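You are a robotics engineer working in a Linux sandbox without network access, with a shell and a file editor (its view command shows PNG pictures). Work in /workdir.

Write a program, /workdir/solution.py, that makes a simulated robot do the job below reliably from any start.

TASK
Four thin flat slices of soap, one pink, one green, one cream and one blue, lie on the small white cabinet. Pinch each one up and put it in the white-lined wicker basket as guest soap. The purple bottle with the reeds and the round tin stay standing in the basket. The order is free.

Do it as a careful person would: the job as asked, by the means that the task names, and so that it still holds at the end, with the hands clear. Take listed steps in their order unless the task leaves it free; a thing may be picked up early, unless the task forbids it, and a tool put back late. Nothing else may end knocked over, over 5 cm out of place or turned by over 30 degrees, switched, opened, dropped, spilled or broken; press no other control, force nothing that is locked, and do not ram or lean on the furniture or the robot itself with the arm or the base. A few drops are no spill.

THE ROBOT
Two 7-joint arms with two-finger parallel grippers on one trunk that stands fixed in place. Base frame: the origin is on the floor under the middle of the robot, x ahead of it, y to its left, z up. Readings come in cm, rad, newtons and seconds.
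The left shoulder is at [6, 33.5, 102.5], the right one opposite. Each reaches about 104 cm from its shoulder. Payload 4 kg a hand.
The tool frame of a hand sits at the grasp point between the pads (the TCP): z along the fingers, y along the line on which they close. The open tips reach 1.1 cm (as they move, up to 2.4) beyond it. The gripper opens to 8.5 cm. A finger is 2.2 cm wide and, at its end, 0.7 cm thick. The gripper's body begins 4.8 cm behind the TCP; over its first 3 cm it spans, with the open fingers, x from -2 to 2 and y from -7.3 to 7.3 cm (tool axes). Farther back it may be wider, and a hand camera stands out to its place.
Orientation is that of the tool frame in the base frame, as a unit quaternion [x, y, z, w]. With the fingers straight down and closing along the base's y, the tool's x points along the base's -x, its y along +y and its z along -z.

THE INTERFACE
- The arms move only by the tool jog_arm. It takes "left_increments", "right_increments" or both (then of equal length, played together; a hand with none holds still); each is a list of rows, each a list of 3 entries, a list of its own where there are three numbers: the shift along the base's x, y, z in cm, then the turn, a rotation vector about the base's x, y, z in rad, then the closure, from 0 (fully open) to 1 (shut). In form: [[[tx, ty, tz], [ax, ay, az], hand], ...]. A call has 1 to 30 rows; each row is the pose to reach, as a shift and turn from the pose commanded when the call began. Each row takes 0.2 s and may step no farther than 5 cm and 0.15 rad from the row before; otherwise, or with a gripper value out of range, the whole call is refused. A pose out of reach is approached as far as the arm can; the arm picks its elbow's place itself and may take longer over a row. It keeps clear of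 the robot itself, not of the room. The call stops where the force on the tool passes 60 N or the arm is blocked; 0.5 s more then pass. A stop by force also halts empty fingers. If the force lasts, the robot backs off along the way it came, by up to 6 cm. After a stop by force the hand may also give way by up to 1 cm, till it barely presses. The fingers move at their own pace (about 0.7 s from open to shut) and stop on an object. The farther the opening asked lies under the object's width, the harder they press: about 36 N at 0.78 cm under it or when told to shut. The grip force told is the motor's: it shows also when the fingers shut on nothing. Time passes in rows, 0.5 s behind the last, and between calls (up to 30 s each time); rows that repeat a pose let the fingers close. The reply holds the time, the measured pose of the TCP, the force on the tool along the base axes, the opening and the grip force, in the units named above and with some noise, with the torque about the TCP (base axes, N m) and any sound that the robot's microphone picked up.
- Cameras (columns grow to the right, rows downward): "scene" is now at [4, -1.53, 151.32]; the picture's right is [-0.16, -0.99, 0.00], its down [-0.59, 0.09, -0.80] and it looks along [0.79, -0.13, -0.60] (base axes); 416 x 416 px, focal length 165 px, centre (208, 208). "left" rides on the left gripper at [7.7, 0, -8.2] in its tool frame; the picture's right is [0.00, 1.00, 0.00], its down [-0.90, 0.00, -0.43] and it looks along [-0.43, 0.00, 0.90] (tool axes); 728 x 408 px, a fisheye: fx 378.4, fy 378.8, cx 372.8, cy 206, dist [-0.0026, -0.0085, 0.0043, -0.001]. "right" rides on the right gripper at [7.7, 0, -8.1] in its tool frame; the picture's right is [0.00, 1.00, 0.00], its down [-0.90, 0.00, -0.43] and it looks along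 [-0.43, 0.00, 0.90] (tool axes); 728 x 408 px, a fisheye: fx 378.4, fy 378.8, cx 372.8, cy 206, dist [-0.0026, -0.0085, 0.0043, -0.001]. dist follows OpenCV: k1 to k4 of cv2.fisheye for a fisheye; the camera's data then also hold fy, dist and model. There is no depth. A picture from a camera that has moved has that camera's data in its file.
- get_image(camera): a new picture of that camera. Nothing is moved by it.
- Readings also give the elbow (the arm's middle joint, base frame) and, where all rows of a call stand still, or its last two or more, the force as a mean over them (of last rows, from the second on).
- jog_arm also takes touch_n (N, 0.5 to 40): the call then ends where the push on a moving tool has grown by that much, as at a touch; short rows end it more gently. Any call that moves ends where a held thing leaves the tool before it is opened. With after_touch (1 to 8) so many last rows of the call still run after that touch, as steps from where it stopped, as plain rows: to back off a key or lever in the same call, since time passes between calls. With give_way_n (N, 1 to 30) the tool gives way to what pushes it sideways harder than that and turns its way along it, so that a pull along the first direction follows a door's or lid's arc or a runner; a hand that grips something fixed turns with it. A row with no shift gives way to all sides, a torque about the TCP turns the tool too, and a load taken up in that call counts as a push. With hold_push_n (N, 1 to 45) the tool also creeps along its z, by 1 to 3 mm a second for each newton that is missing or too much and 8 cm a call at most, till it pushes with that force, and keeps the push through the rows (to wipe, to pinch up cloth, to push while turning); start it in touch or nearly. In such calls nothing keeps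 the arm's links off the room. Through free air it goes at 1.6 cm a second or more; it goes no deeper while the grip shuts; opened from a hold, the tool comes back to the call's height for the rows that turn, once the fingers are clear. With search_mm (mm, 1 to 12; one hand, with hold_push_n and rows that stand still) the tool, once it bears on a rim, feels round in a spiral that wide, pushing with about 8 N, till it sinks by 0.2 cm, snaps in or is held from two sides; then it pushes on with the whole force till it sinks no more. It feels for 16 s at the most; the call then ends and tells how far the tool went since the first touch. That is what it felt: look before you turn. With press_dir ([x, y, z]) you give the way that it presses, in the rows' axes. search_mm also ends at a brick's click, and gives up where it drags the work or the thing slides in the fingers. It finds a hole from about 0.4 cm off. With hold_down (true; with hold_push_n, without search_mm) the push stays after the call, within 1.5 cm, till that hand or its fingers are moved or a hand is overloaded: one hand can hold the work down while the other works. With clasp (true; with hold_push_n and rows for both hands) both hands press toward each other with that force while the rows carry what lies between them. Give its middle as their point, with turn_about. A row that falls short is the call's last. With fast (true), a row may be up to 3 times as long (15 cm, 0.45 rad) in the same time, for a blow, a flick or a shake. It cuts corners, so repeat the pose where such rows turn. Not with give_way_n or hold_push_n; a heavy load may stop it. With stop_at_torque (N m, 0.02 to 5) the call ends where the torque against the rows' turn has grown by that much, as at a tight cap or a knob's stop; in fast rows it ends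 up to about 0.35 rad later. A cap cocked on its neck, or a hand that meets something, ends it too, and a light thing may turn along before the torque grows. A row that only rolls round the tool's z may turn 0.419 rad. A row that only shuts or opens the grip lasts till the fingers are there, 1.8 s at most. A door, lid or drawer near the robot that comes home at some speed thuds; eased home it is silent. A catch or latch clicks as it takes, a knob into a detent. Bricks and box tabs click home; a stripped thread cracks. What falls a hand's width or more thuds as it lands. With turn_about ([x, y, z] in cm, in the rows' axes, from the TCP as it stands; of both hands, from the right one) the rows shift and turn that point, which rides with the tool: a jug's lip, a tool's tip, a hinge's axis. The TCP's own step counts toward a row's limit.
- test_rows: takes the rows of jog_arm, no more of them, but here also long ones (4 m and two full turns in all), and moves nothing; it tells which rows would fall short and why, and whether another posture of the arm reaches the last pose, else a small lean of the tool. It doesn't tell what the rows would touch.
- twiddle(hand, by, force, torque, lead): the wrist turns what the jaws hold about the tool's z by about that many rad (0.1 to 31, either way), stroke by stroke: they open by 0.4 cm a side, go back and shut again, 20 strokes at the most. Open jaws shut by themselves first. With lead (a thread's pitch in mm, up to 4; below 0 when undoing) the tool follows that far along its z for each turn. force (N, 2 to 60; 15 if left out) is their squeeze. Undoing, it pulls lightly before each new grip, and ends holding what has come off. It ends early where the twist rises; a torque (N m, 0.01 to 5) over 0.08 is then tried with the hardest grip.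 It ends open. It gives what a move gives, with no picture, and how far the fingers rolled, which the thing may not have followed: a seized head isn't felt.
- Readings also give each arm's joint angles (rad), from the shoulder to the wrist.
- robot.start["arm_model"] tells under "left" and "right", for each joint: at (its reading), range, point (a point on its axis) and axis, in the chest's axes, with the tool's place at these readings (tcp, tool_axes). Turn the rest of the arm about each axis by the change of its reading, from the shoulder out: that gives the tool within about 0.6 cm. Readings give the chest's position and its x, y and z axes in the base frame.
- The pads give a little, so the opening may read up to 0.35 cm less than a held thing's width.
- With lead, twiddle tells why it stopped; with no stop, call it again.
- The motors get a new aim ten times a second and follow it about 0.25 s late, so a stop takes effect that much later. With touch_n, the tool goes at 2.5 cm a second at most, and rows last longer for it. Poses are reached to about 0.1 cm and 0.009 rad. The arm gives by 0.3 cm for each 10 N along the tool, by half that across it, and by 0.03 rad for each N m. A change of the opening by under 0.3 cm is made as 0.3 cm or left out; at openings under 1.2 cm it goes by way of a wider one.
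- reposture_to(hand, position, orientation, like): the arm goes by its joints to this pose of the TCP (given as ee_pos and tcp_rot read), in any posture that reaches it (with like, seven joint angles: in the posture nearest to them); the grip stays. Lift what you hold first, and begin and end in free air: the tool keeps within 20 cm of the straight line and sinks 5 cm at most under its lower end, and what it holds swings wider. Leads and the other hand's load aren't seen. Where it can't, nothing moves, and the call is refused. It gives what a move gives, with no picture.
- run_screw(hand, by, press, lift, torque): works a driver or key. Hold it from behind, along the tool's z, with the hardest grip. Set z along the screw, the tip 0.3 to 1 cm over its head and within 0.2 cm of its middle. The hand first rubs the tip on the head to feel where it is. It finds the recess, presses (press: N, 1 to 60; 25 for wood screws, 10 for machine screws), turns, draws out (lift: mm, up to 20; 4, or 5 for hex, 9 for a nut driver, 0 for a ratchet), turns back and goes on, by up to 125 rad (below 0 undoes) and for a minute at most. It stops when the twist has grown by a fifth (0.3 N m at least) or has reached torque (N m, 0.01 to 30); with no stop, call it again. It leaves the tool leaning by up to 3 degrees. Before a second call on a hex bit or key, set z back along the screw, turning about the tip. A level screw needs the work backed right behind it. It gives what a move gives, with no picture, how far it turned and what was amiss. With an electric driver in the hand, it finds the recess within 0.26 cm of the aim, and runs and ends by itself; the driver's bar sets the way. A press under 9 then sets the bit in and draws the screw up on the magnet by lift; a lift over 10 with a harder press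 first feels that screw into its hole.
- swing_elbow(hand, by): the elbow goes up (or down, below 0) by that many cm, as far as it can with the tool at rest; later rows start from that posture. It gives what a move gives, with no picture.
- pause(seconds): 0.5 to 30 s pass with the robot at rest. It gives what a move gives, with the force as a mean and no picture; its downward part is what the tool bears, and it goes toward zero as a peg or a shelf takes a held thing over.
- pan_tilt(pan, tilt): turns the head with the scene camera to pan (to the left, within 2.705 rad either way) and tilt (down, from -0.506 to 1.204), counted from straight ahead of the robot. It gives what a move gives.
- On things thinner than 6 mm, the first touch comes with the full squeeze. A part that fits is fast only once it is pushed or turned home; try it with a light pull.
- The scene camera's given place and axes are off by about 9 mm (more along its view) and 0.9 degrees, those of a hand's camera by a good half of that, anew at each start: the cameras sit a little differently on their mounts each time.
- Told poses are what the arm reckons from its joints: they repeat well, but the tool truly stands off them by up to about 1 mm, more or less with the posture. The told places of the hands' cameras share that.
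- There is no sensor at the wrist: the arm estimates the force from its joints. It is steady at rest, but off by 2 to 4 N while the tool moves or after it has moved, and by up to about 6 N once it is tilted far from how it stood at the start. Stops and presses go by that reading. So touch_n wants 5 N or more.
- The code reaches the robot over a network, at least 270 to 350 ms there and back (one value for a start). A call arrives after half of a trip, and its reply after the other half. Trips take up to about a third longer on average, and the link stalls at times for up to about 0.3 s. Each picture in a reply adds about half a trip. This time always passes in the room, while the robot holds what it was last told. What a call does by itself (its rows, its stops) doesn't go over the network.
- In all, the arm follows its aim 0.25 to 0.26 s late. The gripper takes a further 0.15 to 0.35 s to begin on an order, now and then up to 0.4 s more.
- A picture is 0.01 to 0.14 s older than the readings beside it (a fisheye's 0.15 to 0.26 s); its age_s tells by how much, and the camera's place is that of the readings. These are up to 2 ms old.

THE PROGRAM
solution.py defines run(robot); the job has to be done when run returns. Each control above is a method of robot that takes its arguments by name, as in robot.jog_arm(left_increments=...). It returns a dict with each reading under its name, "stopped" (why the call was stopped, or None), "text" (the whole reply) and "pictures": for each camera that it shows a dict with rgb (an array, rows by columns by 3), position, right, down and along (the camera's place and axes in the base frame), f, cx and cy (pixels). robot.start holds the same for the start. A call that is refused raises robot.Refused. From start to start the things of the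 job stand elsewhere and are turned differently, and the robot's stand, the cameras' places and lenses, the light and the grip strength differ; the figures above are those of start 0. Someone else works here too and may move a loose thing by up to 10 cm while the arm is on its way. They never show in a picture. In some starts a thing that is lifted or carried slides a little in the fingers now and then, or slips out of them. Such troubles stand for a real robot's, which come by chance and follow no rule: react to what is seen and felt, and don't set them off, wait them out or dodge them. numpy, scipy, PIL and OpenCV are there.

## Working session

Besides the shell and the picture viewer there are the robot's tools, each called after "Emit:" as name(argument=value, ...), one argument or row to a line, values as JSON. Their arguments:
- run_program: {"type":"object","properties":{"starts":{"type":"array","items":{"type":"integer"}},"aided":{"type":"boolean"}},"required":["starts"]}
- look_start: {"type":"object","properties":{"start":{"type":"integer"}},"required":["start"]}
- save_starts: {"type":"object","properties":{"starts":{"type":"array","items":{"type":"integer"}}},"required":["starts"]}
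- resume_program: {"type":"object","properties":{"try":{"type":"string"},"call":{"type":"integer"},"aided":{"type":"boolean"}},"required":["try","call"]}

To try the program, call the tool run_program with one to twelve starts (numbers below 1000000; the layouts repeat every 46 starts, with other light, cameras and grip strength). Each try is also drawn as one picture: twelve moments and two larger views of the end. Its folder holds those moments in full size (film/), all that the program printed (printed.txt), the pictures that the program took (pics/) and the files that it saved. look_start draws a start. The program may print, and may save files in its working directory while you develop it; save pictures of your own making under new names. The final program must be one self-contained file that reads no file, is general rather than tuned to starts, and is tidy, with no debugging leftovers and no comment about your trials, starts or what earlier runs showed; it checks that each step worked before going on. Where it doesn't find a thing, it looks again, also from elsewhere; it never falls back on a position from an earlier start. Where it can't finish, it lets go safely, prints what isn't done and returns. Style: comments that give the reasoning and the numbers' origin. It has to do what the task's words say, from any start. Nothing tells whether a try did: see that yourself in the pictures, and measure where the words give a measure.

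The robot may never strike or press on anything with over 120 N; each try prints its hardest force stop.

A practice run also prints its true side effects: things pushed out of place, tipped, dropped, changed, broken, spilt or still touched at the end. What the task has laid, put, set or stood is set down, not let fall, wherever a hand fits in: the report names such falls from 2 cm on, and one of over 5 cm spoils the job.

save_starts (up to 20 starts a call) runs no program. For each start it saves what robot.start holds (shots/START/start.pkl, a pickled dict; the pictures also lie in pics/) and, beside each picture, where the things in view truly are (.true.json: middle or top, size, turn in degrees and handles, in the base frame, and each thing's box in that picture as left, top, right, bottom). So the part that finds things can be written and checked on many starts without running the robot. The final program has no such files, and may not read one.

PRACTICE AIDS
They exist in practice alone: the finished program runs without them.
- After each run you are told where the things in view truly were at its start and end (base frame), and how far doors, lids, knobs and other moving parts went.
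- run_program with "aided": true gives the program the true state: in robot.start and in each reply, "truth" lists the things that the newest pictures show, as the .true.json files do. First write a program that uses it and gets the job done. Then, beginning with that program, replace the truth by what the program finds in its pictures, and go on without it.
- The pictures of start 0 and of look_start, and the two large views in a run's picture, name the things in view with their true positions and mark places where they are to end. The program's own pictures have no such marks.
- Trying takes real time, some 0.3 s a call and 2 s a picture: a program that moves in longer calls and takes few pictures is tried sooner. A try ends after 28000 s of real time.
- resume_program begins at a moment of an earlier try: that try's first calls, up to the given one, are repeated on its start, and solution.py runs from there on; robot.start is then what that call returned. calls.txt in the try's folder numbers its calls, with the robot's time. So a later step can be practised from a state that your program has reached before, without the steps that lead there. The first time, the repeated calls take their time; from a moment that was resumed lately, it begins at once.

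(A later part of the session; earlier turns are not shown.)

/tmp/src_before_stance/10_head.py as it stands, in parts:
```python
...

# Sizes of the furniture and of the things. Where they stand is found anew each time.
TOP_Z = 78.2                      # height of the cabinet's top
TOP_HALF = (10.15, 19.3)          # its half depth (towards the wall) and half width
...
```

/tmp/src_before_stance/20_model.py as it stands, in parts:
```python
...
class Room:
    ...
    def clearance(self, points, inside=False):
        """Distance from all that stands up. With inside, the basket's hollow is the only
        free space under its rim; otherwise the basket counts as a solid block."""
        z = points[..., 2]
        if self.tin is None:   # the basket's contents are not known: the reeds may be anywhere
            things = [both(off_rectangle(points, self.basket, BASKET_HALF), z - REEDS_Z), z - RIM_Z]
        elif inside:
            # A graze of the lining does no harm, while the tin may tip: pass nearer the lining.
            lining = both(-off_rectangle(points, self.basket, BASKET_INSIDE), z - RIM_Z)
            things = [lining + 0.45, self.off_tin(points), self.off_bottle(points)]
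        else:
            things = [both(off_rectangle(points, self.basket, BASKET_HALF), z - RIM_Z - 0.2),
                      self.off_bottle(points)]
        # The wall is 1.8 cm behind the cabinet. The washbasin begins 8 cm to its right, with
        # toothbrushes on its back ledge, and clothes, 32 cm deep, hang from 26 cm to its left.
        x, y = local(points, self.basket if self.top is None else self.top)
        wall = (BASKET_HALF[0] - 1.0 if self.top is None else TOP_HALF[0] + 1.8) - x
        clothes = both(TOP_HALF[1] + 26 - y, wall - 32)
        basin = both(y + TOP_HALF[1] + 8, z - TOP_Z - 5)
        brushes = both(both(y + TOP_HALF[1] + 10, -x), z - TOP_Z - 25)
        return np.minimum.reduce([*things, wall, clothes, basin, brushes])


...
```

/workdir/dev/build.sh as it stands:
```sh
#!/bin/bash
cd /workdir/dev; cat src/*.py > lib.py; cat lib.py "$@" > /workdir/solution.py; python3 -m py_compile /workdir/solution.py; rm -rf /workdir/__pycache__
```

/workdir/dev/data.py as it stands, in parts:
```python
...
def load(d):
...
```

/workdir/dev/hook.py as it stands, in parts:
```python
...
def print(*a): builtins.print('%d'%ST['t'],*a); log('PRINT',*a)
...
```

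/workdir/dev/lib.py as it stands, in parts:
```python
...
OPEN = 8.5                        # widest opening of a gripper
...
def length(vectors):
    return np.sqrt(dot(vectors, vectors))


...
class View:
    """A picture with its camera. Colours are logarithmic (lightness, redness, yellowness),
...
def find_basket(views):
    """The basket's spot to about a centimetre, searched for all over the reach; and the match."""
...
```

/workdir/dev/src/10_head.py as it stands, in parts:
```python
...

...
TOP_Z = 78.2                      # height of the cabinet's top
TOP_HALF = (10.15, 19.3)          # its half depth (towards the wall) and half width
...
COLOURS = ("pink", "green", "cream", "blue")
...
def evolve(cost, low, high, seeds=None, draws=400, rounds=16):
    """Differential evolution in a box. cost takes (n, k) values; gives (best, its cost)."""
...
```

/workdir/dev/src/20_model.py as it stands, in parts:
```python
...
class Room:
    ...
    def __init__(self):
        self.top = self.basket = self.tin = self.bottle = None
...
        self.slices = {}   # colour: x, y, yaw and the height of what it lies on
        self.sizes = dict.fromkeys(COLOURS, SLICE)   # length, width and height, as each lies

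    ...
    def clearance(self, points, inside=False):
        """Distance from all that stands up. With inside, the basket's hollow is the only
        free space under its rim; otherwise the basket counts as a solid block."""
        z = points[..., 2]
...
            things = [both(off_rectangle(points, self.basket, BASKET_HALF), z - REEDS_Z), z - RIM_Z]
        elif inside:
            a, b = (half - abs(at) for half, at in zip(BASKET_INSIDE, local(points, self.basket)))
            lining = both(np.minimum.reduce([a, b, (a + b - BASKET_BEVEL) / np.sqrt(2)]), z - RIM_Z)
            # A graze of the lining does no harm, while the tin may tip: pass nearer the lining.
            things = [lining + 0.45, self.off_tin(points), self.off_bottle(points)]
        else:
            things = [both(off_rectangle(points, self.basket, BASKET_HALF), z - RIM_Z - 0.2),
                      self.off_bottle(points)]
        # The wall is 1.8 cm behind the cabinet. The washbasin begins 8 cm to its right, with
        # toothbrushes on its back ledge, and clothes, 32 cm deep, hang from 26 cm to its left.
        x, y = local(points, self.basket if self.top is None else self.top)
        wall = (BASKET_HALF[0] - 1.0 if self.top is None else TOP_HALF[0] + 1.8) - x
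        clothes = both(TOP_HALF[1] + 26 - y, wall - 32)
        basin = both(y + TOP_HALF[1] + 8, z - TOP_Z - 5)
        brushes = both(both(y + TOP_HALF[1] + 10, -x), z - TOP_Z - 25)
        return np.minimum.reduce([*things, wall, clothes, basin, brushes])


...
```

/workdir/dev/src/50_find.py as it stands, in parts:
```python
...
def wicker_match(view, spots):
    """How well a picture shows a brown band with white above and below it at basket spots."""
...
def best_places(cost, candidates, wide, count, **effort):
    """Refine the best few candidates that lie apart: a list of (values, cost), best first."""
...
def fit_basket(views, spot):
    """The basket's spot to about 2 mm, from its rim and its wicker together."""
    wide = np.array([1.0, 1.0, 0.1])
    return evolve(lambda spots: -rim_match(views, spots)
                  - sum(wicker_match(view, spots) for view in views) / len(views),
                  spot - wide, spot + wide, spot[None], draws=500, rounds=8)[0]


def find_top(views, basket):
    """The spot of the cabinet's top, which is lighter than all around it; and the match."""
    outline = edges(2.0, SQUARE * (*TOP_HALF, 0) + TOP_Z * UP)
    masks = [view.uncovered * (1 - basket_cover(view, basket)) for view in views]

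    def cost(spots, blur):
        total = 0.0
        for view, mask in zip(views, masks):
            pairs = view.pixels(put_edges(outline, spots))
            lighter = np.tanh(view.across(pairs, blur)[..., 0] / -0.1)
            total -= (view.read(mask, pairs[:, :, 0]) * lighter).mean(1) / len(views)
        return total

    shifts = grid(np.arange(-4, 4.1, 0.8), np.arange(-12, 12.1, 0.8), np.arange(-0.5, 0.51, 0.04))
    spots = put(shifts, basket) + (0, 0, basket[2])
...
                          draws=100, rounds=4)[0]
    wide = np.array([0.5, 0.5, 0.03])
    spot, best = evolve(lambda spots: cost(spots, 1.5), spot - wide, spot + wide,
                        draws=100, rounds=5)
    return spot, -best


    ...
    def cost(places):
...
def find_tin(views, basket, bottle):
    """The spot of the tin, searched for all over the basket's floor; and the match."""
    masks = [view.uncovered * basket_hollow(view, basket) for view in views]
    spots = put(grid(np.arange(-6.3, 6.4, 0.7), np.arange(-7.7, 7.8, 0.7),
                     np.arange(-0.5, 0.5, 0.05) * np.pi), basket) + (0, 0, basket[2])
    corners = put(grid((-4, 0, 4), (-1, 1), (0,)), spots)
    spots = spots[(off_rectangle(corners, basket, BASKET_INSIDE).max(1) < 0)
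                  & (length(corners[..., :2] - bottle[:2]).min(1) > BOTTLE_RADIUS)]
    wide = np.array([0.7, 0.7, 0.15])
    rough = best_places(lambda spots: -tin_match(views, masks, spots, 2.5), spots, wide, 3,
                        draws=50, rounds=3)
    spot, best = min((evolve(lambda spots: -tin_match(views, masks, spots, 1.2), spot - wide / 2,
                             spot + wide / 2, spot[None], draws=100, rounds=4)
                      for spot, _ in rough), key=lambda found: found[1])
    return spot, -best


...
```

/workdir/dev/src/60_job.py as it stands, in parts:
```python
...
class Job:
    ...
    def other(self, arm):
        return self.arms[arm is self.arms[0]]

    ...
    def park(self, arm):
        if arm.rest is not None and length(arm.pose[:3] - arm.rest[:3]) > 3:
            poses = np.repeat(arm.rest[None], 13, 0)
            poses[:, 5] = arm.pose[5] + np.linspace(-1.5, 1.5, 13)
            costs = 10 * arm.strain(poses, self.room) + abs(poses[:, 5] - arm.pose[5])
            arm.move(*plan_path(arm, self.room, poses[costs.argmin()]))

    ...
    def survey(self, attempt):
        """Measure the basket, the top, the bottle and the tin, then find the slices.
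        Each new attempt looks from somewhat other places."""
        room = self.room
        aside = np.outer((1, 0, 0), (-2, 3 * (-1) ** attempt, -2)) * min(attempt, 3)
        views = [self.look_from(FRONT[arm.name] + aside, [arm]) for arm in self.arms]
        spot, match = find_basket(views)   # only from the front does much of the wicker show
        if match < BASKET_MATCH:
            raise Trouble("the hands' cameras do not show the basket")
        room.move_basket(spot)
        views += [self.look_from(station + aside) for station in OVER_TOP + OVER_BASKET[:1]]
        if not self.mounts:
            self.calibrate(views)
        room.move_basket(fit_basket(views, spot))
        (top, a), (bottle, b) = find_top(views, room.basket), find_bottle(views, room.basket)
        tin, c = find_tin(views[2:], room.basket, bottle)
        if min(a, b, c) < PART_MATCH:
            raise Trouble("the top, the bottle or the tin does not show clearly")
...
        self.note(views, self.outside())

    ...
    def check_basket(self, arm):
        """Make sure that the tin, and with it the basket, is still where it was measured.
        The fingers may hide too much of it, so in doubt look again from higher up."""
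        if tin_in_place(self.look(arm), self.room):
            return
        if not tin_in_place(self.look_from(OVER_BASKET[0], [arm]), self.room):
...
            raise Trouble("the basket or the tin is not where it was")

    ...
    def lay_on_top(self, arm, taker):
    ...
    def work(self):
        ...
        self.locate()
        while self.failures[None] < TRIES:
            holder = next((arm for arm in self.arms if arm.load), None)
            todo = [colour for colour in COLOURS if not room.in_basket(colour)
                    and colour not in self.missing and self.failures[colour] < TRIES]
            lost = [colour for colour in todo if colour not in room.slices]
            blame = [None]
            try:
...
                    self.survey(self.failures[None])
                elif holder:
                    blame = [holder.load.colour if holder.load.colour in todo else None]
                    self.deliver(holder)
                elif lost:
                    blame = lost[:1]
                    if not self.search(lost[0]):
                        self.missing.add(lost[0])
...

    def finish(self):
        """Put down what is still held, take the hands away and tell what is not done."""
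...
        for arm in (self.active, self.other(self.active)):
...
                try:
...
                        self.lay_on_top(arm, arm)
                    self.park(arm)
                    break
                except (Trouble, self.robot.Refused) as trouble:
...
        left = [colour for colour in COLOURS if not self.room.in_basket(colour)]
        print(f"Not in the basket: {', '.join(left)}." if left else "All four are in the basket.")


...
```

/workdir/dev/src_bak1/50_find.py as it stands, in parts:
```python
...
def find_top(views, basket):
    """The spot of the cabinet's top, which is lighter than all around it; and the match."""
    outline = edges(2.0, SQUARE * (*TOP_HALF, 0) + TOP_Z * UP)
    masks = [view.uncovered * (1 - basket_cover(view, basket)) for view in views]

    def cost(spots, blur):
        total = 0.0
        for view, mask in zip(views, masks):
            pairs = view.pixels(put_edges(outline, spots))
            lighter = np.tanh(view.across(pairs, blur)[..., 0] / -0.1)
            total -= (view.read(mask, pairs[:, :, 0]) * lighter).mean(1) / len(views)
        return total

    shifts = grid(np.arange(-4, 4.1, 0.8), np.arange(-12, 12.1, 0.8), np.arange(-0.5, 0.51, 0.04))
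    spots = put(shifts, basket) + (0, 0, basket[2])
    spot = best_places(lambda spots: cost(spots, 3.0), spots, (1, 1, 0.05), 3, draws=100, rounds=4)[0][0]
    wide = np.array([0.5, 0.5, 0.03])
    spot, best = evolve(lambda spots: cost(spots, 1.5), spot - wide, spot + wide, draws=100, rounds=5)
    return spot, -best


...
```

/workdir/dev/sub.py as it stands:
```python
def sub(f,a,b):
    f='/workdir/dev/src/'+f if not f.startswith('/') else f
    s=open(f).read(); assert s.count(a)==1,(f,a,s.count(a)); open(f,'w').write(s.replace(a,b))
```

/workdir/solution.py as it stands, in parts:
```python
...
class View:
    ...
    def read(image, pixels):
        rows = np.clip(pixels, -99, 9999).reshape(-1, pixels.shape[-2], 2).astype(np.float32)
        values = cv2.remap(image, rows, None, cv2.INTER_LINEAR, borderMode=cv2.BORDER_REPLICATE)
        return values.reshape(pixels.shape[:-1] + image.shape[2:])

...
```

```bash
cd /workdir/dev && python3 - <<'E'
from sub import sub
sub('20_model.py','''        self.slices = {}   # colour: x''','''        self.surveyed = False   # whether these four spots can be relied on
        self.slices = {}   # colour: x''')
sub('20_model.py','''        if self.tin is None:   # the basket's contents are not known: the reeds may be anywhere''','''        if not self.surveyed:   # the reeds may be anywhere over the basket''')
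sub('60_job.py','''        room.top, room.bottle, room.tin = top, bottle, tin
''','''        room.top, room.bottle, room.tin, room.surveyed = top, bottle, tin, True
''')
sub('60_job.py','''            self.room.tin = None
''','''            self.room.surveyed = False
''')
sub('60_job.py','                if room.tin is None:','                if not room.surveyed:')
s=open('src/60_job.py').read()
a=s[s.index('    def finish(self'):s.index('        left = [colour for colour in COLOURS if not self.room.in_basket')]
sub('60_job.py',a,'''    def finish(self):
        """Put down what is still held, take the hands away and tell what is not done."""
        # For laying a slice on the open top, the last survey that succeeded is good enough.
        self.room.surveyed = self.room.top is not None
        for arm in (self.active, self.other(self.active)):
            for _ in range(2):
                try:
                    if arm.load:
                        self.lay_on_top(arm, arm)
                    self.park(arm)
                    break
                except (Trouble, self.robot.Refused) as trouble:
                    print(f"Trouble in clearing the {arm.name} hand: {trouble}.")
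''')
sub('50_find.py','''                    - sum(wicker_match(view, spots) for view in views) / len(views),
                    spot - wide''','''                  - sum(wicker_match(view, spots) for view in views) / len(views),
                  spot - wide''')
sub('50_find.py','''    spot = best_places(lambda spots: cost(spots, 3.0), spots, (1, 1, 0.05), 3, draws=100, rounds=4)[0][0]
    wide = np.array([0.5, 0.5, 0.03])
    spot, best = evolve(lambda spots: cost(spots, 1.5), spot - wide, spot + wide, draws=100, rounds=5)
''','''    spot, _ = best_places(lambda spots: cost(spots, 3.0), spots, (1, 1, 0.05), 3,
                          draws=100, rounds=4)[0]
    wide = np.array([0.5, 0.5, 0.03])
    spot, best = evolve(lambda spots: cost(spots, 1.5), spot - wide, spot + wide,
                        draws=100, rounds=5)
''')
sub('50_find.py','''                               spot + wide / 2, spot[None], draws=100, rounds=4)''','''                             spot + wide / 2, spot[None], draws=100, rounds=4)''')
sub('10_head.py','''# Sizes of the furniture and of the things. Where they stand is found anew each time.
''','''# Sizes of the furniture and of the things, as measured on them. Where they stand is found
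# anew each time.
''')
E
./build.sh; awk 'length>100{print FILENAME": "FNR": "length}' src/*.py; grep -n -B3 "^# -----" ../solution.py | grep -c '^[0-9]*-$'; grep -h -m1 "basket \[" ../runs/01[789]*/log.txt | awk '{for(i=1;i<=NF;i++) if($i~/\]$/){printf "%s ",$(i+1);break}}'
```

```text
12
1.38 1.60 3.36 2.21 1.87 3.29 2.42 2.40 1.86 2.21 1.64 1.49 2.05 2.16 2.76 2.04 1.75 1.25 2.04 2.15 1.94 
```

Emit:
save_starts(
  starts=[1014,1037,1083,2026,2049,3038,3061,4070,4076,4077,5016,5018,5024,5041,6027,6035,6040,6057,7017,7063],
)

```text
shots/1014: start.pkl, pics/000_scene.true.json, pics/000_right.true.json, pics/000_left.true.json
shots/1037: start.pkl, pics/000_scene.true.json, pics/000_right.true.json, pics/000_left.true.json
shots/1083: start.pkl, pics/000_scene.true.json, pics/000_right.true.json, pics/000_left.true.json
shots/2026: start.pkl, pics/000_scene.true.json, pics/000_right.true.json, pics/000_left.true.json
shots/2049: start.pkl, pics/000_scene.true.json, pics/000_right.true.json, pics/000_left.true.json
shots/3038: start.pkl, pics/000_scene.true.json, pics/000_right.true.json, pics/000_left.true.json
shots/3061: start.pkl, pics/000_scene.true.json, pics/000_right.true.json, pics/000_left.true.json
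shots/4070: start.pkl, pics/000_scene.true.json, pics/000_right.true.json, pics/000_left.true.json
shots/4076: start.pkl, pics/000_scene.true.json, pics/000_right.true.json, pics/000_left.true.json
shots/4077: start.pkl, pics/000_scene.true.json, pics/000_right.true.json, pics/000_left.true.json
shots/5016: start.pkl, pics/000_scene.true.json, pics/000_right.true.json, pics/000_left.true.json
shots/5018: start.pkl, pics/000_scene.true.json, pics/000_right.true.json, pics/000_left.true.json
shots/5024: start.pkl, pics/000_scene.true.json, pics/000_right.true.json, pics/000_left.true.json
shots/5041: start.pkl, pics/000_scene.true.json, pics/000_right.true.json, pics/000_left.true.json
shots/6027: start.pkl, pics/000_scene.true.json, pics/000_right.true.json, pics/000_left.true.json
shots/6035: start.pkl, pics/000_scene.true.json, pics/000_right.true.json, pics/000_left.true.json
shots/6040: start.pkl, pics/000_scene.true.json, pics/000_right.true.json, pics/000_left.true.json
shots/6057: start.pkl, pics/000_scene.true.json, pics/000_right.true.json, pics/000_left.true.json
shots/7017: start.pkl, pics/000_scene.true.json, pics/000_right.true.json, pics/000_left.true.json
shots/7063: start.pkl, pics/000_scene.true.json, pics/000_right.true.json, pics/000_left.true.json
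```

```bash
cd /workdir/dev && cat > t15.py <<'E'
from lib import *
import pickle,json,sys
out=[]
for n in map(int,sys.argv[1:]):
    st=pickle.load(open(f'/workdir/shots/{n}/start.pkl','rb')); P=st['pictures']
    spot,m=find_basket([View(P['scene'])]+[View(P[h],OPEN) for h in('left','right')])
    so=[o for o in json.load(open(f'/workdir/shots/{n%46}/pics/000_scene.true.json'))['things'] if o['name']=='soap end']
    b={1:(70.6,-.5),25:(57.6,64),28:(83.5,4.5)}.get(n%46) or np.array(so[3]['centre'][:2])+(2.5,-12.2)
    out.append('%d(%d) %.2f e%.1f'%(n,n%46,m,length(spot[:2]-b)))
print(' | '.join(out))
E
python3 t15.py 1014 1037 1083 2026 2049 3038 3061 4070 4076 4077 5016 5018 5024 5041 6027 6035 6040 6057 7017 7063
```

```text
1014(2) 3.63 e0.5 | 1037(25) 2.30 e0.8 | 1083(25) 1.84 e0.5 | 2026(2) 1.85 e0.6 | 2049(25) 2.59 e0.4 | 3038(2) 2.01 e1.2 | 3061(25) 2.36 e0.7 | 4070(22) 2.81 e0.2 | 4076(28) 2.15 e0.4 | 4077(29) 3.00 e1.0 | 5016(2) 1.74 e1.9 | 5018(4) 2.30 e0.5 | 5024(10) 1.61 e0.7 | 5041(27) 1.72 e0.7 | 6027(1) 2.60 e0.8 | 6035(9) 2.71 e5.5 | 6040(14) 1.25 e0.2 | 6057(31) 3.20 e1.0 | 7017(25) 1.59 e2.2 | 7063(25) 1.91 e1.1
```

```bash
cd /workdir/dev && ./build.sh hook.py; python3 -c "print([n%46 for n in (9201,9202,9209,9225,9228,9229,9231,9205,9210,9222,9203,9214)])"
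```

```text
[1, 2, 9, 25, 28, 29, 31, 5, 10, 22, 3, 14]
```

Emit:
run_program(
  starts=[9201,9202,9209,9225,9228,9229,9231,9205,9210,9214],
)

```text
start 9201: the program ran to its end; ended at 376 s after 175 calls; force stops 0; side effects: none; picture: runs/021_start9201/film.png
truly, at the start (base frame, cm): soap end middle [77.6, -20.1, 78.7], turned 52.0 degrees; wicker basket top [70.6, -0.5, 78.7], turned 0.0 degrees; soap end middle [67.1, -15.4, 78.7], turned -111.0 degrees; soap end middle [70.0, -21.6, 78.7], turned 137.0 degrees; soap end middle [82.8, 12.0, 78.7], turned 92.0 degrees
truly, at the end (base frame, cm): soap end middle [71.9, 6.2, 79.2], turned -83.0 degrees; wicker basket top [70.6, -0.5, 78.7], turned 0.0 degrees; soap end middle [75.3, 5.0, 80.2], turned -96.0 degrees; soap end middle [75.0, 5.2, 79.2], turned 85.0 degrees; soap end middle [72.5, 6.3, 80.8], turned -3.0 degrees; hair band middle [55.8, 49.5, 85.0], its own corners [[52.5, 49.3, 75.0], [56.7, 49.0, 74.6], [58.7, 50.8, 78.0], [54.2, 50.6, 77.5]], 11% lying open; sweatshirt middle [66.9, 56.8, 98.8], its own corners (two of the hem, then the upper outer ends) [[55.8, 69.8, 58.0], [78.8, 43.5, 69.1], [80.8, 65.3, 127.8], [69.2, 75.3, 126.9]], the middle of its top edge [73.8, 68.8, 127.8], 25% lying open; basin tap lever middle [75.0, -59.8, 92.1], turned to -0.0 degrees (shut 0.0, open 25.0); toothbrush middle [80.7, -46.9, 89.9], turned -23.0 degrees; tap head middle [79.3, -59.8, 90.9], turned to -0.0 degrees (shut -40.0, open 40.0); toothbrush middle [81.5, -43.1, 90.0], turned -59.0 degrees; toothbrush middle [82.5, -46.9, 89.8], turned 29.0 degrees; tongue cleaner middle [82.7, -42.0, 91.3], turned 1.0 degrees; toothbrush holder middle [80.2, -44.5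, 84.9], turned 0.0 degrees; pop-up plug middle [63.9, -59.5, 71.7], slid to -0.0 (shut 0.0, open 1.1); soap pump middle [79.4, -68.6, 93.5], slid to -0.0 (shut 0.0, open 1.1)
truly, parts that move: basin tap lever turns from 0 (shut) to 25 (open) degrees: -0 at the start, -0 to -0 on the way, -0 at the end; tap head turns from -40 (shut) to 40 (open) degrees: -0 at the start, -0 to -0 on the way, -0 at the end; pop-up plug slides from 0 (shut) to 11 (open) mm: -0 at the start, -0 to -0 on the way, -0 at the end; soap pump slides from 0 (shut) to 11 (open) mm: -0 at the start, -0 to -0 on the way, -0 at the end
375 All four are in the basket.

start 9202: the program ran to its end; ended at 460 s after 213 calls; force stops 0; side effects: none; picture: runs/021_start9202/film.png
truly, at the start (base frame, cm): soap end middle [91.4, -18.2, 78.7], turned 117.0 degrees; soap end middle [77.2, -12.7, 78.7], turned -179.0 degrees; soap end middle [89.1, -9.8, 78.7], turned -13.0 degrees; soap end middle [84.2, 16.7, 78.7], turned 90.0 degrees
truly, at the end (base frame, cm): soap end middle [88.9, 10.8, 79.2], turned -81.0 degrees; soap end middle [91.9, 9.9, 79.2], turned 96.0 degrees; soap end middle [89.3, 10.6, 80.7], turned -81.0 degrees; soap end middle [92.3, 9.6, 80.2], turned 105.0 degrees; hair band middle [65.8, 54.5, 85.0], its own corners [[62.5, 54.3, 75.0], [66.7, 54.0, 74.6], [68.7, 55.8, 78.0], [64.2, 55.6, 77.5]], 11% lying open; sweatshirt middle [76.9, 61.8, 98.8], its own corners (two of the hem, then the upper outer ends) [[65.8, 74.8, 58.0], [88.8, 48.5, 69.1], [90.8, 70.3, 127.8], [79.2, 80.3, 126.9]], the middle of its top edge [83.8, 73.8, 127.8], 25% lying open; basin tap lever middle [85.0, -54.8, 92.1], turned to -0.0 degrees (shut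 0.0, open 25.0)
truly, parts that move: basin tap lever turns from 0 (shut) to 25 (open) degrees: -0 at the start, -0 to -0 on the way, -0 at the end; tap head turns from -40 (shut) to 40 (open) degrees: -0 at the start, -0 to -0 on the way, -0 at the end; pop-up plug slides from 0 (shut) to 11 (open) mm: -0 at the start, -0 to -0 on the way, -0 at the end
459 All four are in the basket.

start 9209: the program ran to its end; ended at 412 s after 192 calls; force stops 0; side effects: none; picture: runs/021_start9209/film.png
truly, at the start (base frame, cm): soap end middle [79.0, -22.9, 78.7], turned 160.0 degrees; soap end middle [72.9, -19.4, 78.7], turned -90.0 degrees; soap end middle [85.6, -14.4, 78.7], turned 38.0 degrees; soap end middle [73.0, 12.5, 78.7], turned 2.0 degrees
truly, at the end (base frame, cm): soap end middle [86.9, 5.0, 79.2], turned 88.0 degrees; wicker basket top [81.8, -0.4, 78.7], turned 0.0 degrees; soap end middle [86.3, 4.9, 81.2], turned 170.0 degrees; soap end middle [81.8, 6.1, 79.2], turned -69.0 degrees; soap end middle [85.8, 5.1, 80.2], turned 4.0 degrees; hair band middle [60.8, 49.5, 85.0], its own corners [[57.5, 49.3, 75.0], [61.7, 49.0, 74.6], [63.7, 50.8, 78.0], [59.2, 50.6, 77.5]], 11% lying open; sweatshirt middle [71.9, 56.8, 98.8], its own corners (two of the hem, then the upper outer ends) [[60.8, 69.8, 58.0], [83.8, 43.5, 69.1], [85.8, 65.3, 127.8], [74.2, 75.3, 126.9]], the middle of its top edge [78.8, 68.8, 127.8], 25% lying open; basin tap lever middle [80.0, -59.8, 92.1], turned to -0.0 degrees (shut 0.0, open 25.0); toothbrush middle [85.7, -46.9, 89.9], turned -23.0 degrees
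truly, parts that move: basin tap lever turns from 0 (shut) to 25 (open) degrees: -0 at the start, -0 to -0 on the way, -0 at the end; tap head turns from -40 (shut) to 40 (open) degrees: -0 at the start, -0 to -0 on the way, -0 at the end; pop-up plug slides from 0 (shut) to 11 (open) mm: -0 at the start, -0 to -0 on the way, -0 at the end
412 All four are in the basket.

start 9225: the program ran to its end; ended at 348 s after 156 calls; force stops 0; side effects: none; picture: runs/021_start9225/film.png
truly, at the start (base frame, cm): soap end middle [69.1, 53.8, 78.7], turned -28.0 degrees; wicker basket top [57.6, 64.0, 78.7], turned 45.0 degrees; soap end middle [76.4, 54.1, 78.7], turned -26.0 degrees; soap end middle [61.9, 44.6, 78.7], turned 111.0 degrees; soap end middle [47.2, 70.8, 78.7], turned 135.0 degrees; diffuser flower middle [63.8, 62.9, 88.9], turned 25.0 degrees; diffuser reed middle [62.5, 63.6, 89.8], turned -65.0 degrees; diffuser reed middle [62.5, 64.2, 90.0], turned -110.0 degrees; diffuser reed middle [63.0, 63.2, 89.6], turned -20.0 degrees; diffuser reed middle [64.2, 63.7, 90.8], turned 70.0 degrees; diffuser reed middle [62.9, 64.7, 90.2], turned -155.0 degrees; diffuser reed middle [64.1, 64.3, 90.6], turned 115.0 degrees; diffuser reed middle [63.7, 64.8, 90.4], turned 160.0 degrees
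truly, at the end (base frame, cm): soap end middle [56.8, 70.6, 79.2], turned -50.0 degrees; soap end middle [57.3, 69.8, 80.2], turned 39.0 degrees; soap end middle [61.9, 44.6, 78.7], turned 111.0 degrees; soap end middle [54.3, 68.8, 79.2], turned 131.0 degrees; sweatshirt middle [10.7, 98.1, 98.8], its own corners (two of the hem, then the upper outer ends) [[-6.3, 99.4, 58.0], [28.5, 97.0, 69.1], [14.5, 113.9, 127.8], [-0.7, 112.8, 126.9]], the middle of its top edge [7.1, 111.4, 127.8], 25% lying open; spotted scarf middle [13.4, 90.4, 72.3], its own corners [[10.1, 85.8, 49.8], [15.8, 92.3, 49.3], [17.1, 94.6, 53.1], [10.2, 89.2, 52.9]], 3% lying open; patterned tin middle [55.9, 64.3, 82.9], turned 33.0 degrees; dressing gown middle [4.1, 109.9, 104.4], turned 45.0 degrees; diffuser flower middle [63.8, 62.9, 88.9], turned 25.0 degrees; diffuser reed middle [62.5, 64.2, 90.0], turned -110.0 degrees; diffuser reed middle [62.5, 63.6, 89.8], turned -65.0 degrees; diffuser reed middle [62.9, 64.8, 90.2], turned -155.0 degrees; wicker basket middle [57.6, 64.0, 82.6], turned 48.0 degrees; knitted scarf middle [19.6, 96.6, 71.5], its own corners [[18.0, 94.3, 47.3], [21.8, 98.0, 47.3], [22.1, 99.1, 51.5], [17.4, 96.2, 51.6]], 4% lying open
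75 Trouble: the cream slice does not show where it was.
347 Not in the basket: cream.

start 9228: the program ran to its end; ended at 405 s after 185 calls; force stops 0; side effects: none; picture: runs/021_start9228/film.png
truly, at the start (base frame, cm): soap end middle [87.5, -16.7, 78.7], turned 174.0 degrees; soap end middle [85.6, -9.6, 78.7], turned -16.0 degrees; soap end middle [78.5, -16.2, 78.7], turned 138.0 degrees; soap end middle [84.2, 17.8, 78.7], turned -180.0 degrees
truly, at the end (base frame, cm): soap end middle [88.8, 10.3, 80.2], turned 117.0 degrees; soap end middle [85.6, 9.6, 80.2], turned 97.0 degrees; soap end middle [88.2, 10.1, 79.2], turned 91.0 degrees; soap end middle [84.5, 11.4, 79.2], turned -172.0 degrees; hair band middle [65.8, 54.5, 85.0], its own corners [[62.5, 54.3, 75.0], [66.7, 54.0, 74.6], [68.7, 55.8, 78.0], [64.2, 55.6, 77.5]], 11% lying open; sweatshirt middle [76.9, 61.8, 98.8], its own corners (two of the hem, then the upper outer ends) [[65.8, 74.8, 58.0], [88.8, 48.5, 69.1], [90.8, 70.3, 127.8], [79.2, 80.3, 126.9]], the middle of its top edge [83.8, 73.8, 127.8], 25% lying open; basin tap lever middle [85.0, -54.8, 92.1], turned to -0.0 degrees (shut 0.0, open 25.0)
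truly, parts that move: basin tap lever turns from 0 (shut) to 25 (open) degrees: -0 at the start, -0 to -0 on the way, -0 at the end; pop-up plug slides from 0 (shut) to 11 (open) mm: -0 at the start, -0 to -0 on the way, -0 at the end
404 All four are in the basket.

start 9229: the program ran to its end; ended at 503 s after 227 calls; force stops 0; side effects: none; picture: runs/021_start9229/film.png
truly, at the start (base frame, cm): soap end middle [80.7, -8.9, 78.7], turned 9.0 degrees; soap end middle [79.5, -15.4, 78.7], turned 106.0 degrees; soap end middle [91.1, -12.4, 78.7], turned -170.0 degrees; soap end middle [84.2, 16.7, 78.7], turned 90.0 degrees
truly, at the end (base frame, cm): soap end middle [88.9, 9.4, 80.2], turned 107.0 degrees; soap end middle [91.4, 10.5, 79.2], turned 105.0 degrees; soap end middle [88.1, 10.0, 79.2], turned 105.0 degrees; soap end middle [91.7, 10.5, 80.2], turned 115.0 degrees; hair band middle [65.8, 54.5, 85.0], its own corners [[62.5, 54.3, 75.0], [66.7, 54.0, 74.6], [68.7, 55.8, 78.0], [64.2, 55.6, 77.5]], 11% lying open; sweatshirt middle [76.9, 61.8, 98.8], its own corners (two of the hem, then the upper outer ends) [[65.8, 74.8, 58.0], [88.8, 48.5, 69.1], [90.8, 70.3, 127.8], [79.2, 80.3, 126.9]], the middle of its top edge [83.8, 73.8, 127.8], 25% lying open; basin tap lever middle [85.0, -54.8, 92.1], turned to -0.0 degrees (shut 0.0, open 25.0)
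truly, parts that move: basin tap lever turns from 0 (shut) to 25 (open) degrees: -0 at the start, -0 to -0 on the way, -0 at the end; pop-up plug slides from 0 (shut) to 11 (open) mm: -0 at the start, -0 to -0 on the way, -0 at the end
395 Trouble: the pink slice does not show where it was.
503 All four are in the basket.

start 9231: the program ran to its end; ended at 546 s after 255 calls; force stops 0; side effects: none; picture: runs/021_start9231/film.png
truly, at the start (base frame, cm): soap end middle [88.8, -16.7, 78.7], turned -148.0 degrees; soap end middle [88.9, -10.8, 78.7], turned -91.0 degrees; soap end middle [84.8, -10.0, 78.7], turned -95.0 degrees; soap end middle [82.8, 16.7, 78.7], turned 90.0 degrees
truly, at the end (base frame, cm): soap end middle [91.1, 8.6, 80.2], turned -105.0 degrees; soap end middle [88.2, 10.6, 80.2], turned 94.0 degrees; soap end middle [87.1, 10.8, 79.2], turned -82.0 degrees; soap end middle [90.3, 9.6, 79.2], turned 99.0 degrees; hair band middle [65.8, 54.5, 85.0], its own corners [[62.5, 54.3, 75.0], [66.7, 54.0, 74.6], [68.7, 55.8, 78.0], [64.2, 55.6, 77.5]], 11% lying open; sweatshirt middle [76.9, 61.8, 98.8], its own corners (two of the hem, then the upper outer ends) [[65.8, 74.8, 58.0], [88.8, 48.5, 69.1], [90.8, 70.3, 127.8], [79.2, 80.3, 126.9]], the middle of its top edge [83.8, 73.8, 127.8], 25% lying open; basin tap lever middle [85.0, -54.8, 92.1], turned to -0.0 degrees (shut 0.0, open 25.0)
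truly, parts that move: basin tap lever turns from 0 (shut) to 25 (open) degrees: -0 at the start, -0 to -0 on the way, -0 at the end; pop-up plug slides from 0 (shut) to 11 (open) mm: -0 at the start, -0 to -0 on the way, -0 at the end
546 All four are in the basket.

start 9205: the program ran to its end; ended at 336 s after 157 calls; force stops 0; side effects: none; picture: runs/021_start9205/film.png
truly, at the start (base frame, cm): soap end middle [73.9, -13.2, 78.7], turned -12.0 degrees; soap end middle [87.1, -12.5, 78.7], turned 167.0 degrees; soap end middle [73.1, -7.9, 78.7], turned 3.0 degrees; soap end middle [78.3, 21.7, 78.7], turned 90.0 degrees
truly, at the end (base frame, cm): soap end middle [85.1, 15.2, 79.2], turned -94.0 degrees; soap end middle [82.1, 15.4, 80.2], turned -78.0 degrees; soap end middle [82.2, 15.6, 79.2], turned 91.0 degrees; soap end middle [85.4, 14.8, 80.2], turned 80.0 degrees; hair band middle [60.8, 59.5, 85.0], its own corners [[57.5, 59.3, 75.0], [61.7, 59.0, 74.6], [63.7, 60.8, 78.0], [59.2, 60.6, 77.5]], 11% lying open; basin tap lever middle [80.0, -49.8, 92.1], turned to -0.0 degrees (shut 0.0, open 25.0); sweatshirt middle [71.9, 66.8, 98.8], its own corners (two of the hem, then the upper outer ends) [[60.8, 79.8, 58.0], [83.8, 53.5, 69.1], [85.8, 75.3, 127.8], [74.2, 85.3, 126.9]], the middle of its top edge [78.8, 78.8, 127.8], 25% lying open; tap head middle [84.3, -49.8, 90.9], turned to -0.0 degrees (shut -40.0, open 40.0); toothbrush middle [85.7, -36.9, 89.9], turned -23.0 degrees; toothbrush middle [86.5, -33.1, 90.0], turned -59.0 degrees; toothbrush middle [87.5, -36.9, 89.8], turned 29.0 degrees; pop-up plug middle [68.9, -49.5, 71.7], slid to -0.0 (shut 0.0, open 1.1); soap pump middle [84.4,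 -58.6, 93.5], slid to -0.0 (shut 0.0, open 1.1); tongue cleaner middle [87.7, -32.0, 91.3], turned 1.0 degrees
truly, parts that move: basin tap lever turns from 0 (shut) to 25 (open) degrees: -0 at the start, -0 to -0 on the way, -0 at the end; tap head turns from -40 (shut) to 40 (open) degrees: -0 at the start, -0 to -0 on the way, -0 at the end; pop-up plug slides from 0 (shut) to 11 (open) mm: -0 at the start, -0 to -0 on the way, -0 at the end; soap pump slides from 0 (shut) to 11 (open) mm: -0 at the start, -0 to -0 on the way, -0 at the end
335 All four are in the basket.

start 9210: the program ran to its end; ended at 390 s after 186 calls; force stops 0; side effects: none; picture: runs/021_start9210/film.png
truly, at the start (base frame, cm): soap end middle [72.8, -11.1, 78.7], turned -87.0 degrees; wicker basket top [60.5, 9.5, 78.7], turned 0.0 degrees; soap end middle [59.1, -13.1, 78.7], turned 164.0 degrees; soap end middle [66.9, -4.3, 78.7], turned -14.0 degrees; soap end middle [58.0, 21.7, 78.7], turned 90.0 degrees; diffuser flower middle [64.1, 4.4, 88.9], turned -20.0 degrees; diffuser reed middle [63.7, 5.8, 89.8], turned -110.0 degrees; diffuser reed middle [64.1, 6.3, 90.0], turned -155.0 degrees; diffuser reed middle [63.7, 5.1, 89.6], turned -65.0 degrees; diffuser reed middle [64.8, 6.3, 90.2], turned 160.0 degrees; diffuser reed middle [64.9, 4.7, 90.8], turned 25.0 degrees; diffuser reed middle [65.3, 5.8, 90.4], turned 115.0 degrees; diffuser reed middle [65.3, 5.2, 90.6], turned 70.0 degrees; patterned tin middle [59.5, 11.0, 82.9], turned -12.0 degrees; wicker basket middle [60.5, 9.5, 82.6], turned 3.0 degrees; reed diffuser bottle middle [64.5, 5.5, 84.1], turned -20.0 degrees
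truly, at the end (base frame, cm): soap end middle [65.0, 15.5, 80.2], turned 176.0 degrees; wicker basket top [60.5, 9.5, 78.7], turned 0.0 degrees; soap end middle [59.0, 16.1, 79.7], turned 179.0 degrees; basin tap lever middle [65.0, -49.8, 92.1], turned to -0.0 degrees (shut 0.0, open 25.0); sweatshirt middle [56.9, 66.8, 98.8], its own corners (two of the hem, then the upper outer ends) [[45.8, 79.8, 58.0], [68.8, 53.5, 69.1], [70.8, 75.3, 127.8], [59.2, 85.3, 126.9]], the middle of its top edge [63.8, 78.8, 127.8], 25% lying open; toothbrush middle [70.7, -36.9, 89.9], turned -23.0 degrees; hair band middle [45.8, 59.5, 85.0], its own corners [[42.5, 59.3, 75.0], [46.7, 59.0, 74.6], [48.7, 60.8, 78.0], [44.2, 60.6, 77.5]], 11% lying open; tap head middle [69.3, -49.8, 90.9], turned to -0.0 degrees (shut -40.0, open 40.0); toothbrush middle [72.5, -36.9, 89.8], turned 29.0 degrees; toothbrush middle [71.5, -33.1, 90.0], turned -59.0 degrees; tongue cleaner middle [72.7, -32.0, 91.3], turned 1.0 degrees; soap pump middle [69.4, -58.6, 93.5], slid to -0.0 (shut 0.0, open 1.1); toothbrush holder middle [70.2, -34.5, 84.9], turned 0.0 degrees; empty toothpaste tube middle [72.2, -42.5, 87.5], turned -90.0 degrees; soap dispenser middle [69.8, -58.6, 85.7], turned -90.0 degrees; pop-up plug middle [53.9, -49.5, 71.7], slid to -0.0 (shut 0.0, open 1.1)
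truly, parts that move: basin tap lever turns from 0 (shut) to 25 (open) degrees: -0 at the start, -0 to -0 on the way, -0 at the end; tap head turns from -40 (shut) to 40 (open) degrees: -0 at the start, -0 to -0 on the way, -0 at the end; soap pump slides from 0 (shut) to 11 (open) mm: -0 at the start, -0 to -0 on the way, -0 at the end; pop-up plug slides from 0 (shut) to 11 (open) mm: -0 at the start, -0 to -0 on the way, -0 at the end
142 Trouble: the cream slice does not show where it was.
311 Trouble: a slice still lies on the top.
390 All four are in the basket.

start 9214: the program ran to its end; ended at 516 s after 232 calls; force stops 0; side effects: none; picture: runs/021_start9214/film.png
truly, at the start (base frame, cm): soap end middle [86.8, -23.2, 78.7], turned -176.0 degrees; soap end middle [70.9, -18.6, 78.7], turned 62.0 degrees; soap end middle [77.7, -15.6, 78.7], turned -114.0 degrees; soap end middle [79.2, 11.7, 78.7], turned 90.0 degrees
truly, at the end (base frame, cm): soap end middle [87.5, 1.0, 79.7], turned -81.0 degrees; wicker basket top [81.9, -0.4, 78.7], turned -1.0 degrees; soap end middle [86.8, 5.5, 80.2], turned 0.0 degrees; soap end middle [82.5, 5.6, 79.2], turned -78.0 degrees; soap end middle [87.2, 4.9, 79.2], turned 100.0 degrees; hair band middle [60.8, 49.5, 85.0], its own corners [[57.5, 49.3, 75.0], [61.7, 49.0, 74.6], [63.7, 50.8, 78.0], [59.2, 50.6, 77.5]], 11% lying open; sweatshirt middle [71.9, 56.8, 98.8], its own corners (two of the hem, then the upper outer ends) [[60.8, 69.8, 58.0], [83.8, 43.5, 69.1], [85.8, 65.3, 127.8], [74.2, 75.3, 126.9]], the middle of its top edge [78.8, 68.8, 127.8], 25% lying open; basin tap lever middle [80.0, -59.8, 92.1], turned to -0.0 degrees (shut 0.0, open 25.0);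 toothbrush middle [85.7, -46.9, 89.9], turned -23.0 degrees
truly, parts that move: basin tap lever turns from 0 (shut) to 25 (open) degrees: -0 at the start, -0 to -0 on the way, -0 at the end; pop-up plug slides from 0 (shut) to 11 (open) mm: -0 at the start, -0 to -0 on the way, -0 at the end
151 Trouble: the pink slice does not show where it was.
246 Trouble: the pink slice does not show where it was.
480 Trouble: the fingers did not close squarely on the pink slice.
515 All four are in the basket.
```

```bash
cd /workdir/dev && cat s.sh && ./s.sh 021 9225; wc -l src/*.py
```

```text
#!/bin/bash
# short digest of runs: s.sh 013
for d in /workdir/runs/$1_start${2:-*}; do echo "== $(basename $d)"; grep -E "PRINT|MOVED|STOP|TEST|SOUND|Traceback|Error|in_place False" $d/log.txt | tr -s ' ' | cut -c1-230; 
python3 - $d <<'P'
import sys,re
L=open(sys.argv[1]+'/log.txt').read()
f=lambda p:' '.join(re.findall(p,L))
print('  take',f(r'take cost (\S+)'),'| lay',f(r'inside cost (\S+)'),'| feel',f(r'feel (\S+)'),'| near',f(r'near \w+ (\S+)'),'| in',f(r'#\d+ in \w+ (\S+)'),'| tin',f(r'in_place \w+ (\S+)'))
print('  end z/tilt',' '.join('%s/%s'%x for x in re.findall(r'END (?:pink|green|cream|blue) \[\S+ \S+ (\S+)\] \S+ (\S+)',L)))
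P
done
== 021_start9225
 75.3 PRINT Trouble: the cream slice does not show where it was.
 347.6 PRINT Not in the basket: cream.
  take 0.00 0.10 0.46 | lay 0.64 0.96 2.34 | feel -0.07 -0.30 -0.10 0.00 -0.08 0.02 | near 0.34 0.75 0.78 0.76 | in 0.41 0.35 0.35 0.27 0.29 0.30 0.29 0.30 0.27 0.32 0.80 0.80 0.79 | tin 0.72 0.59 0.70
  end z/tilt 
  127 src/10_head.py
  318 src/20_model.py
  231 src/30_plan.py
  122 src/40_view.py
  274 src/50_find.py
  340 src/60_job.py
 1412 total
```

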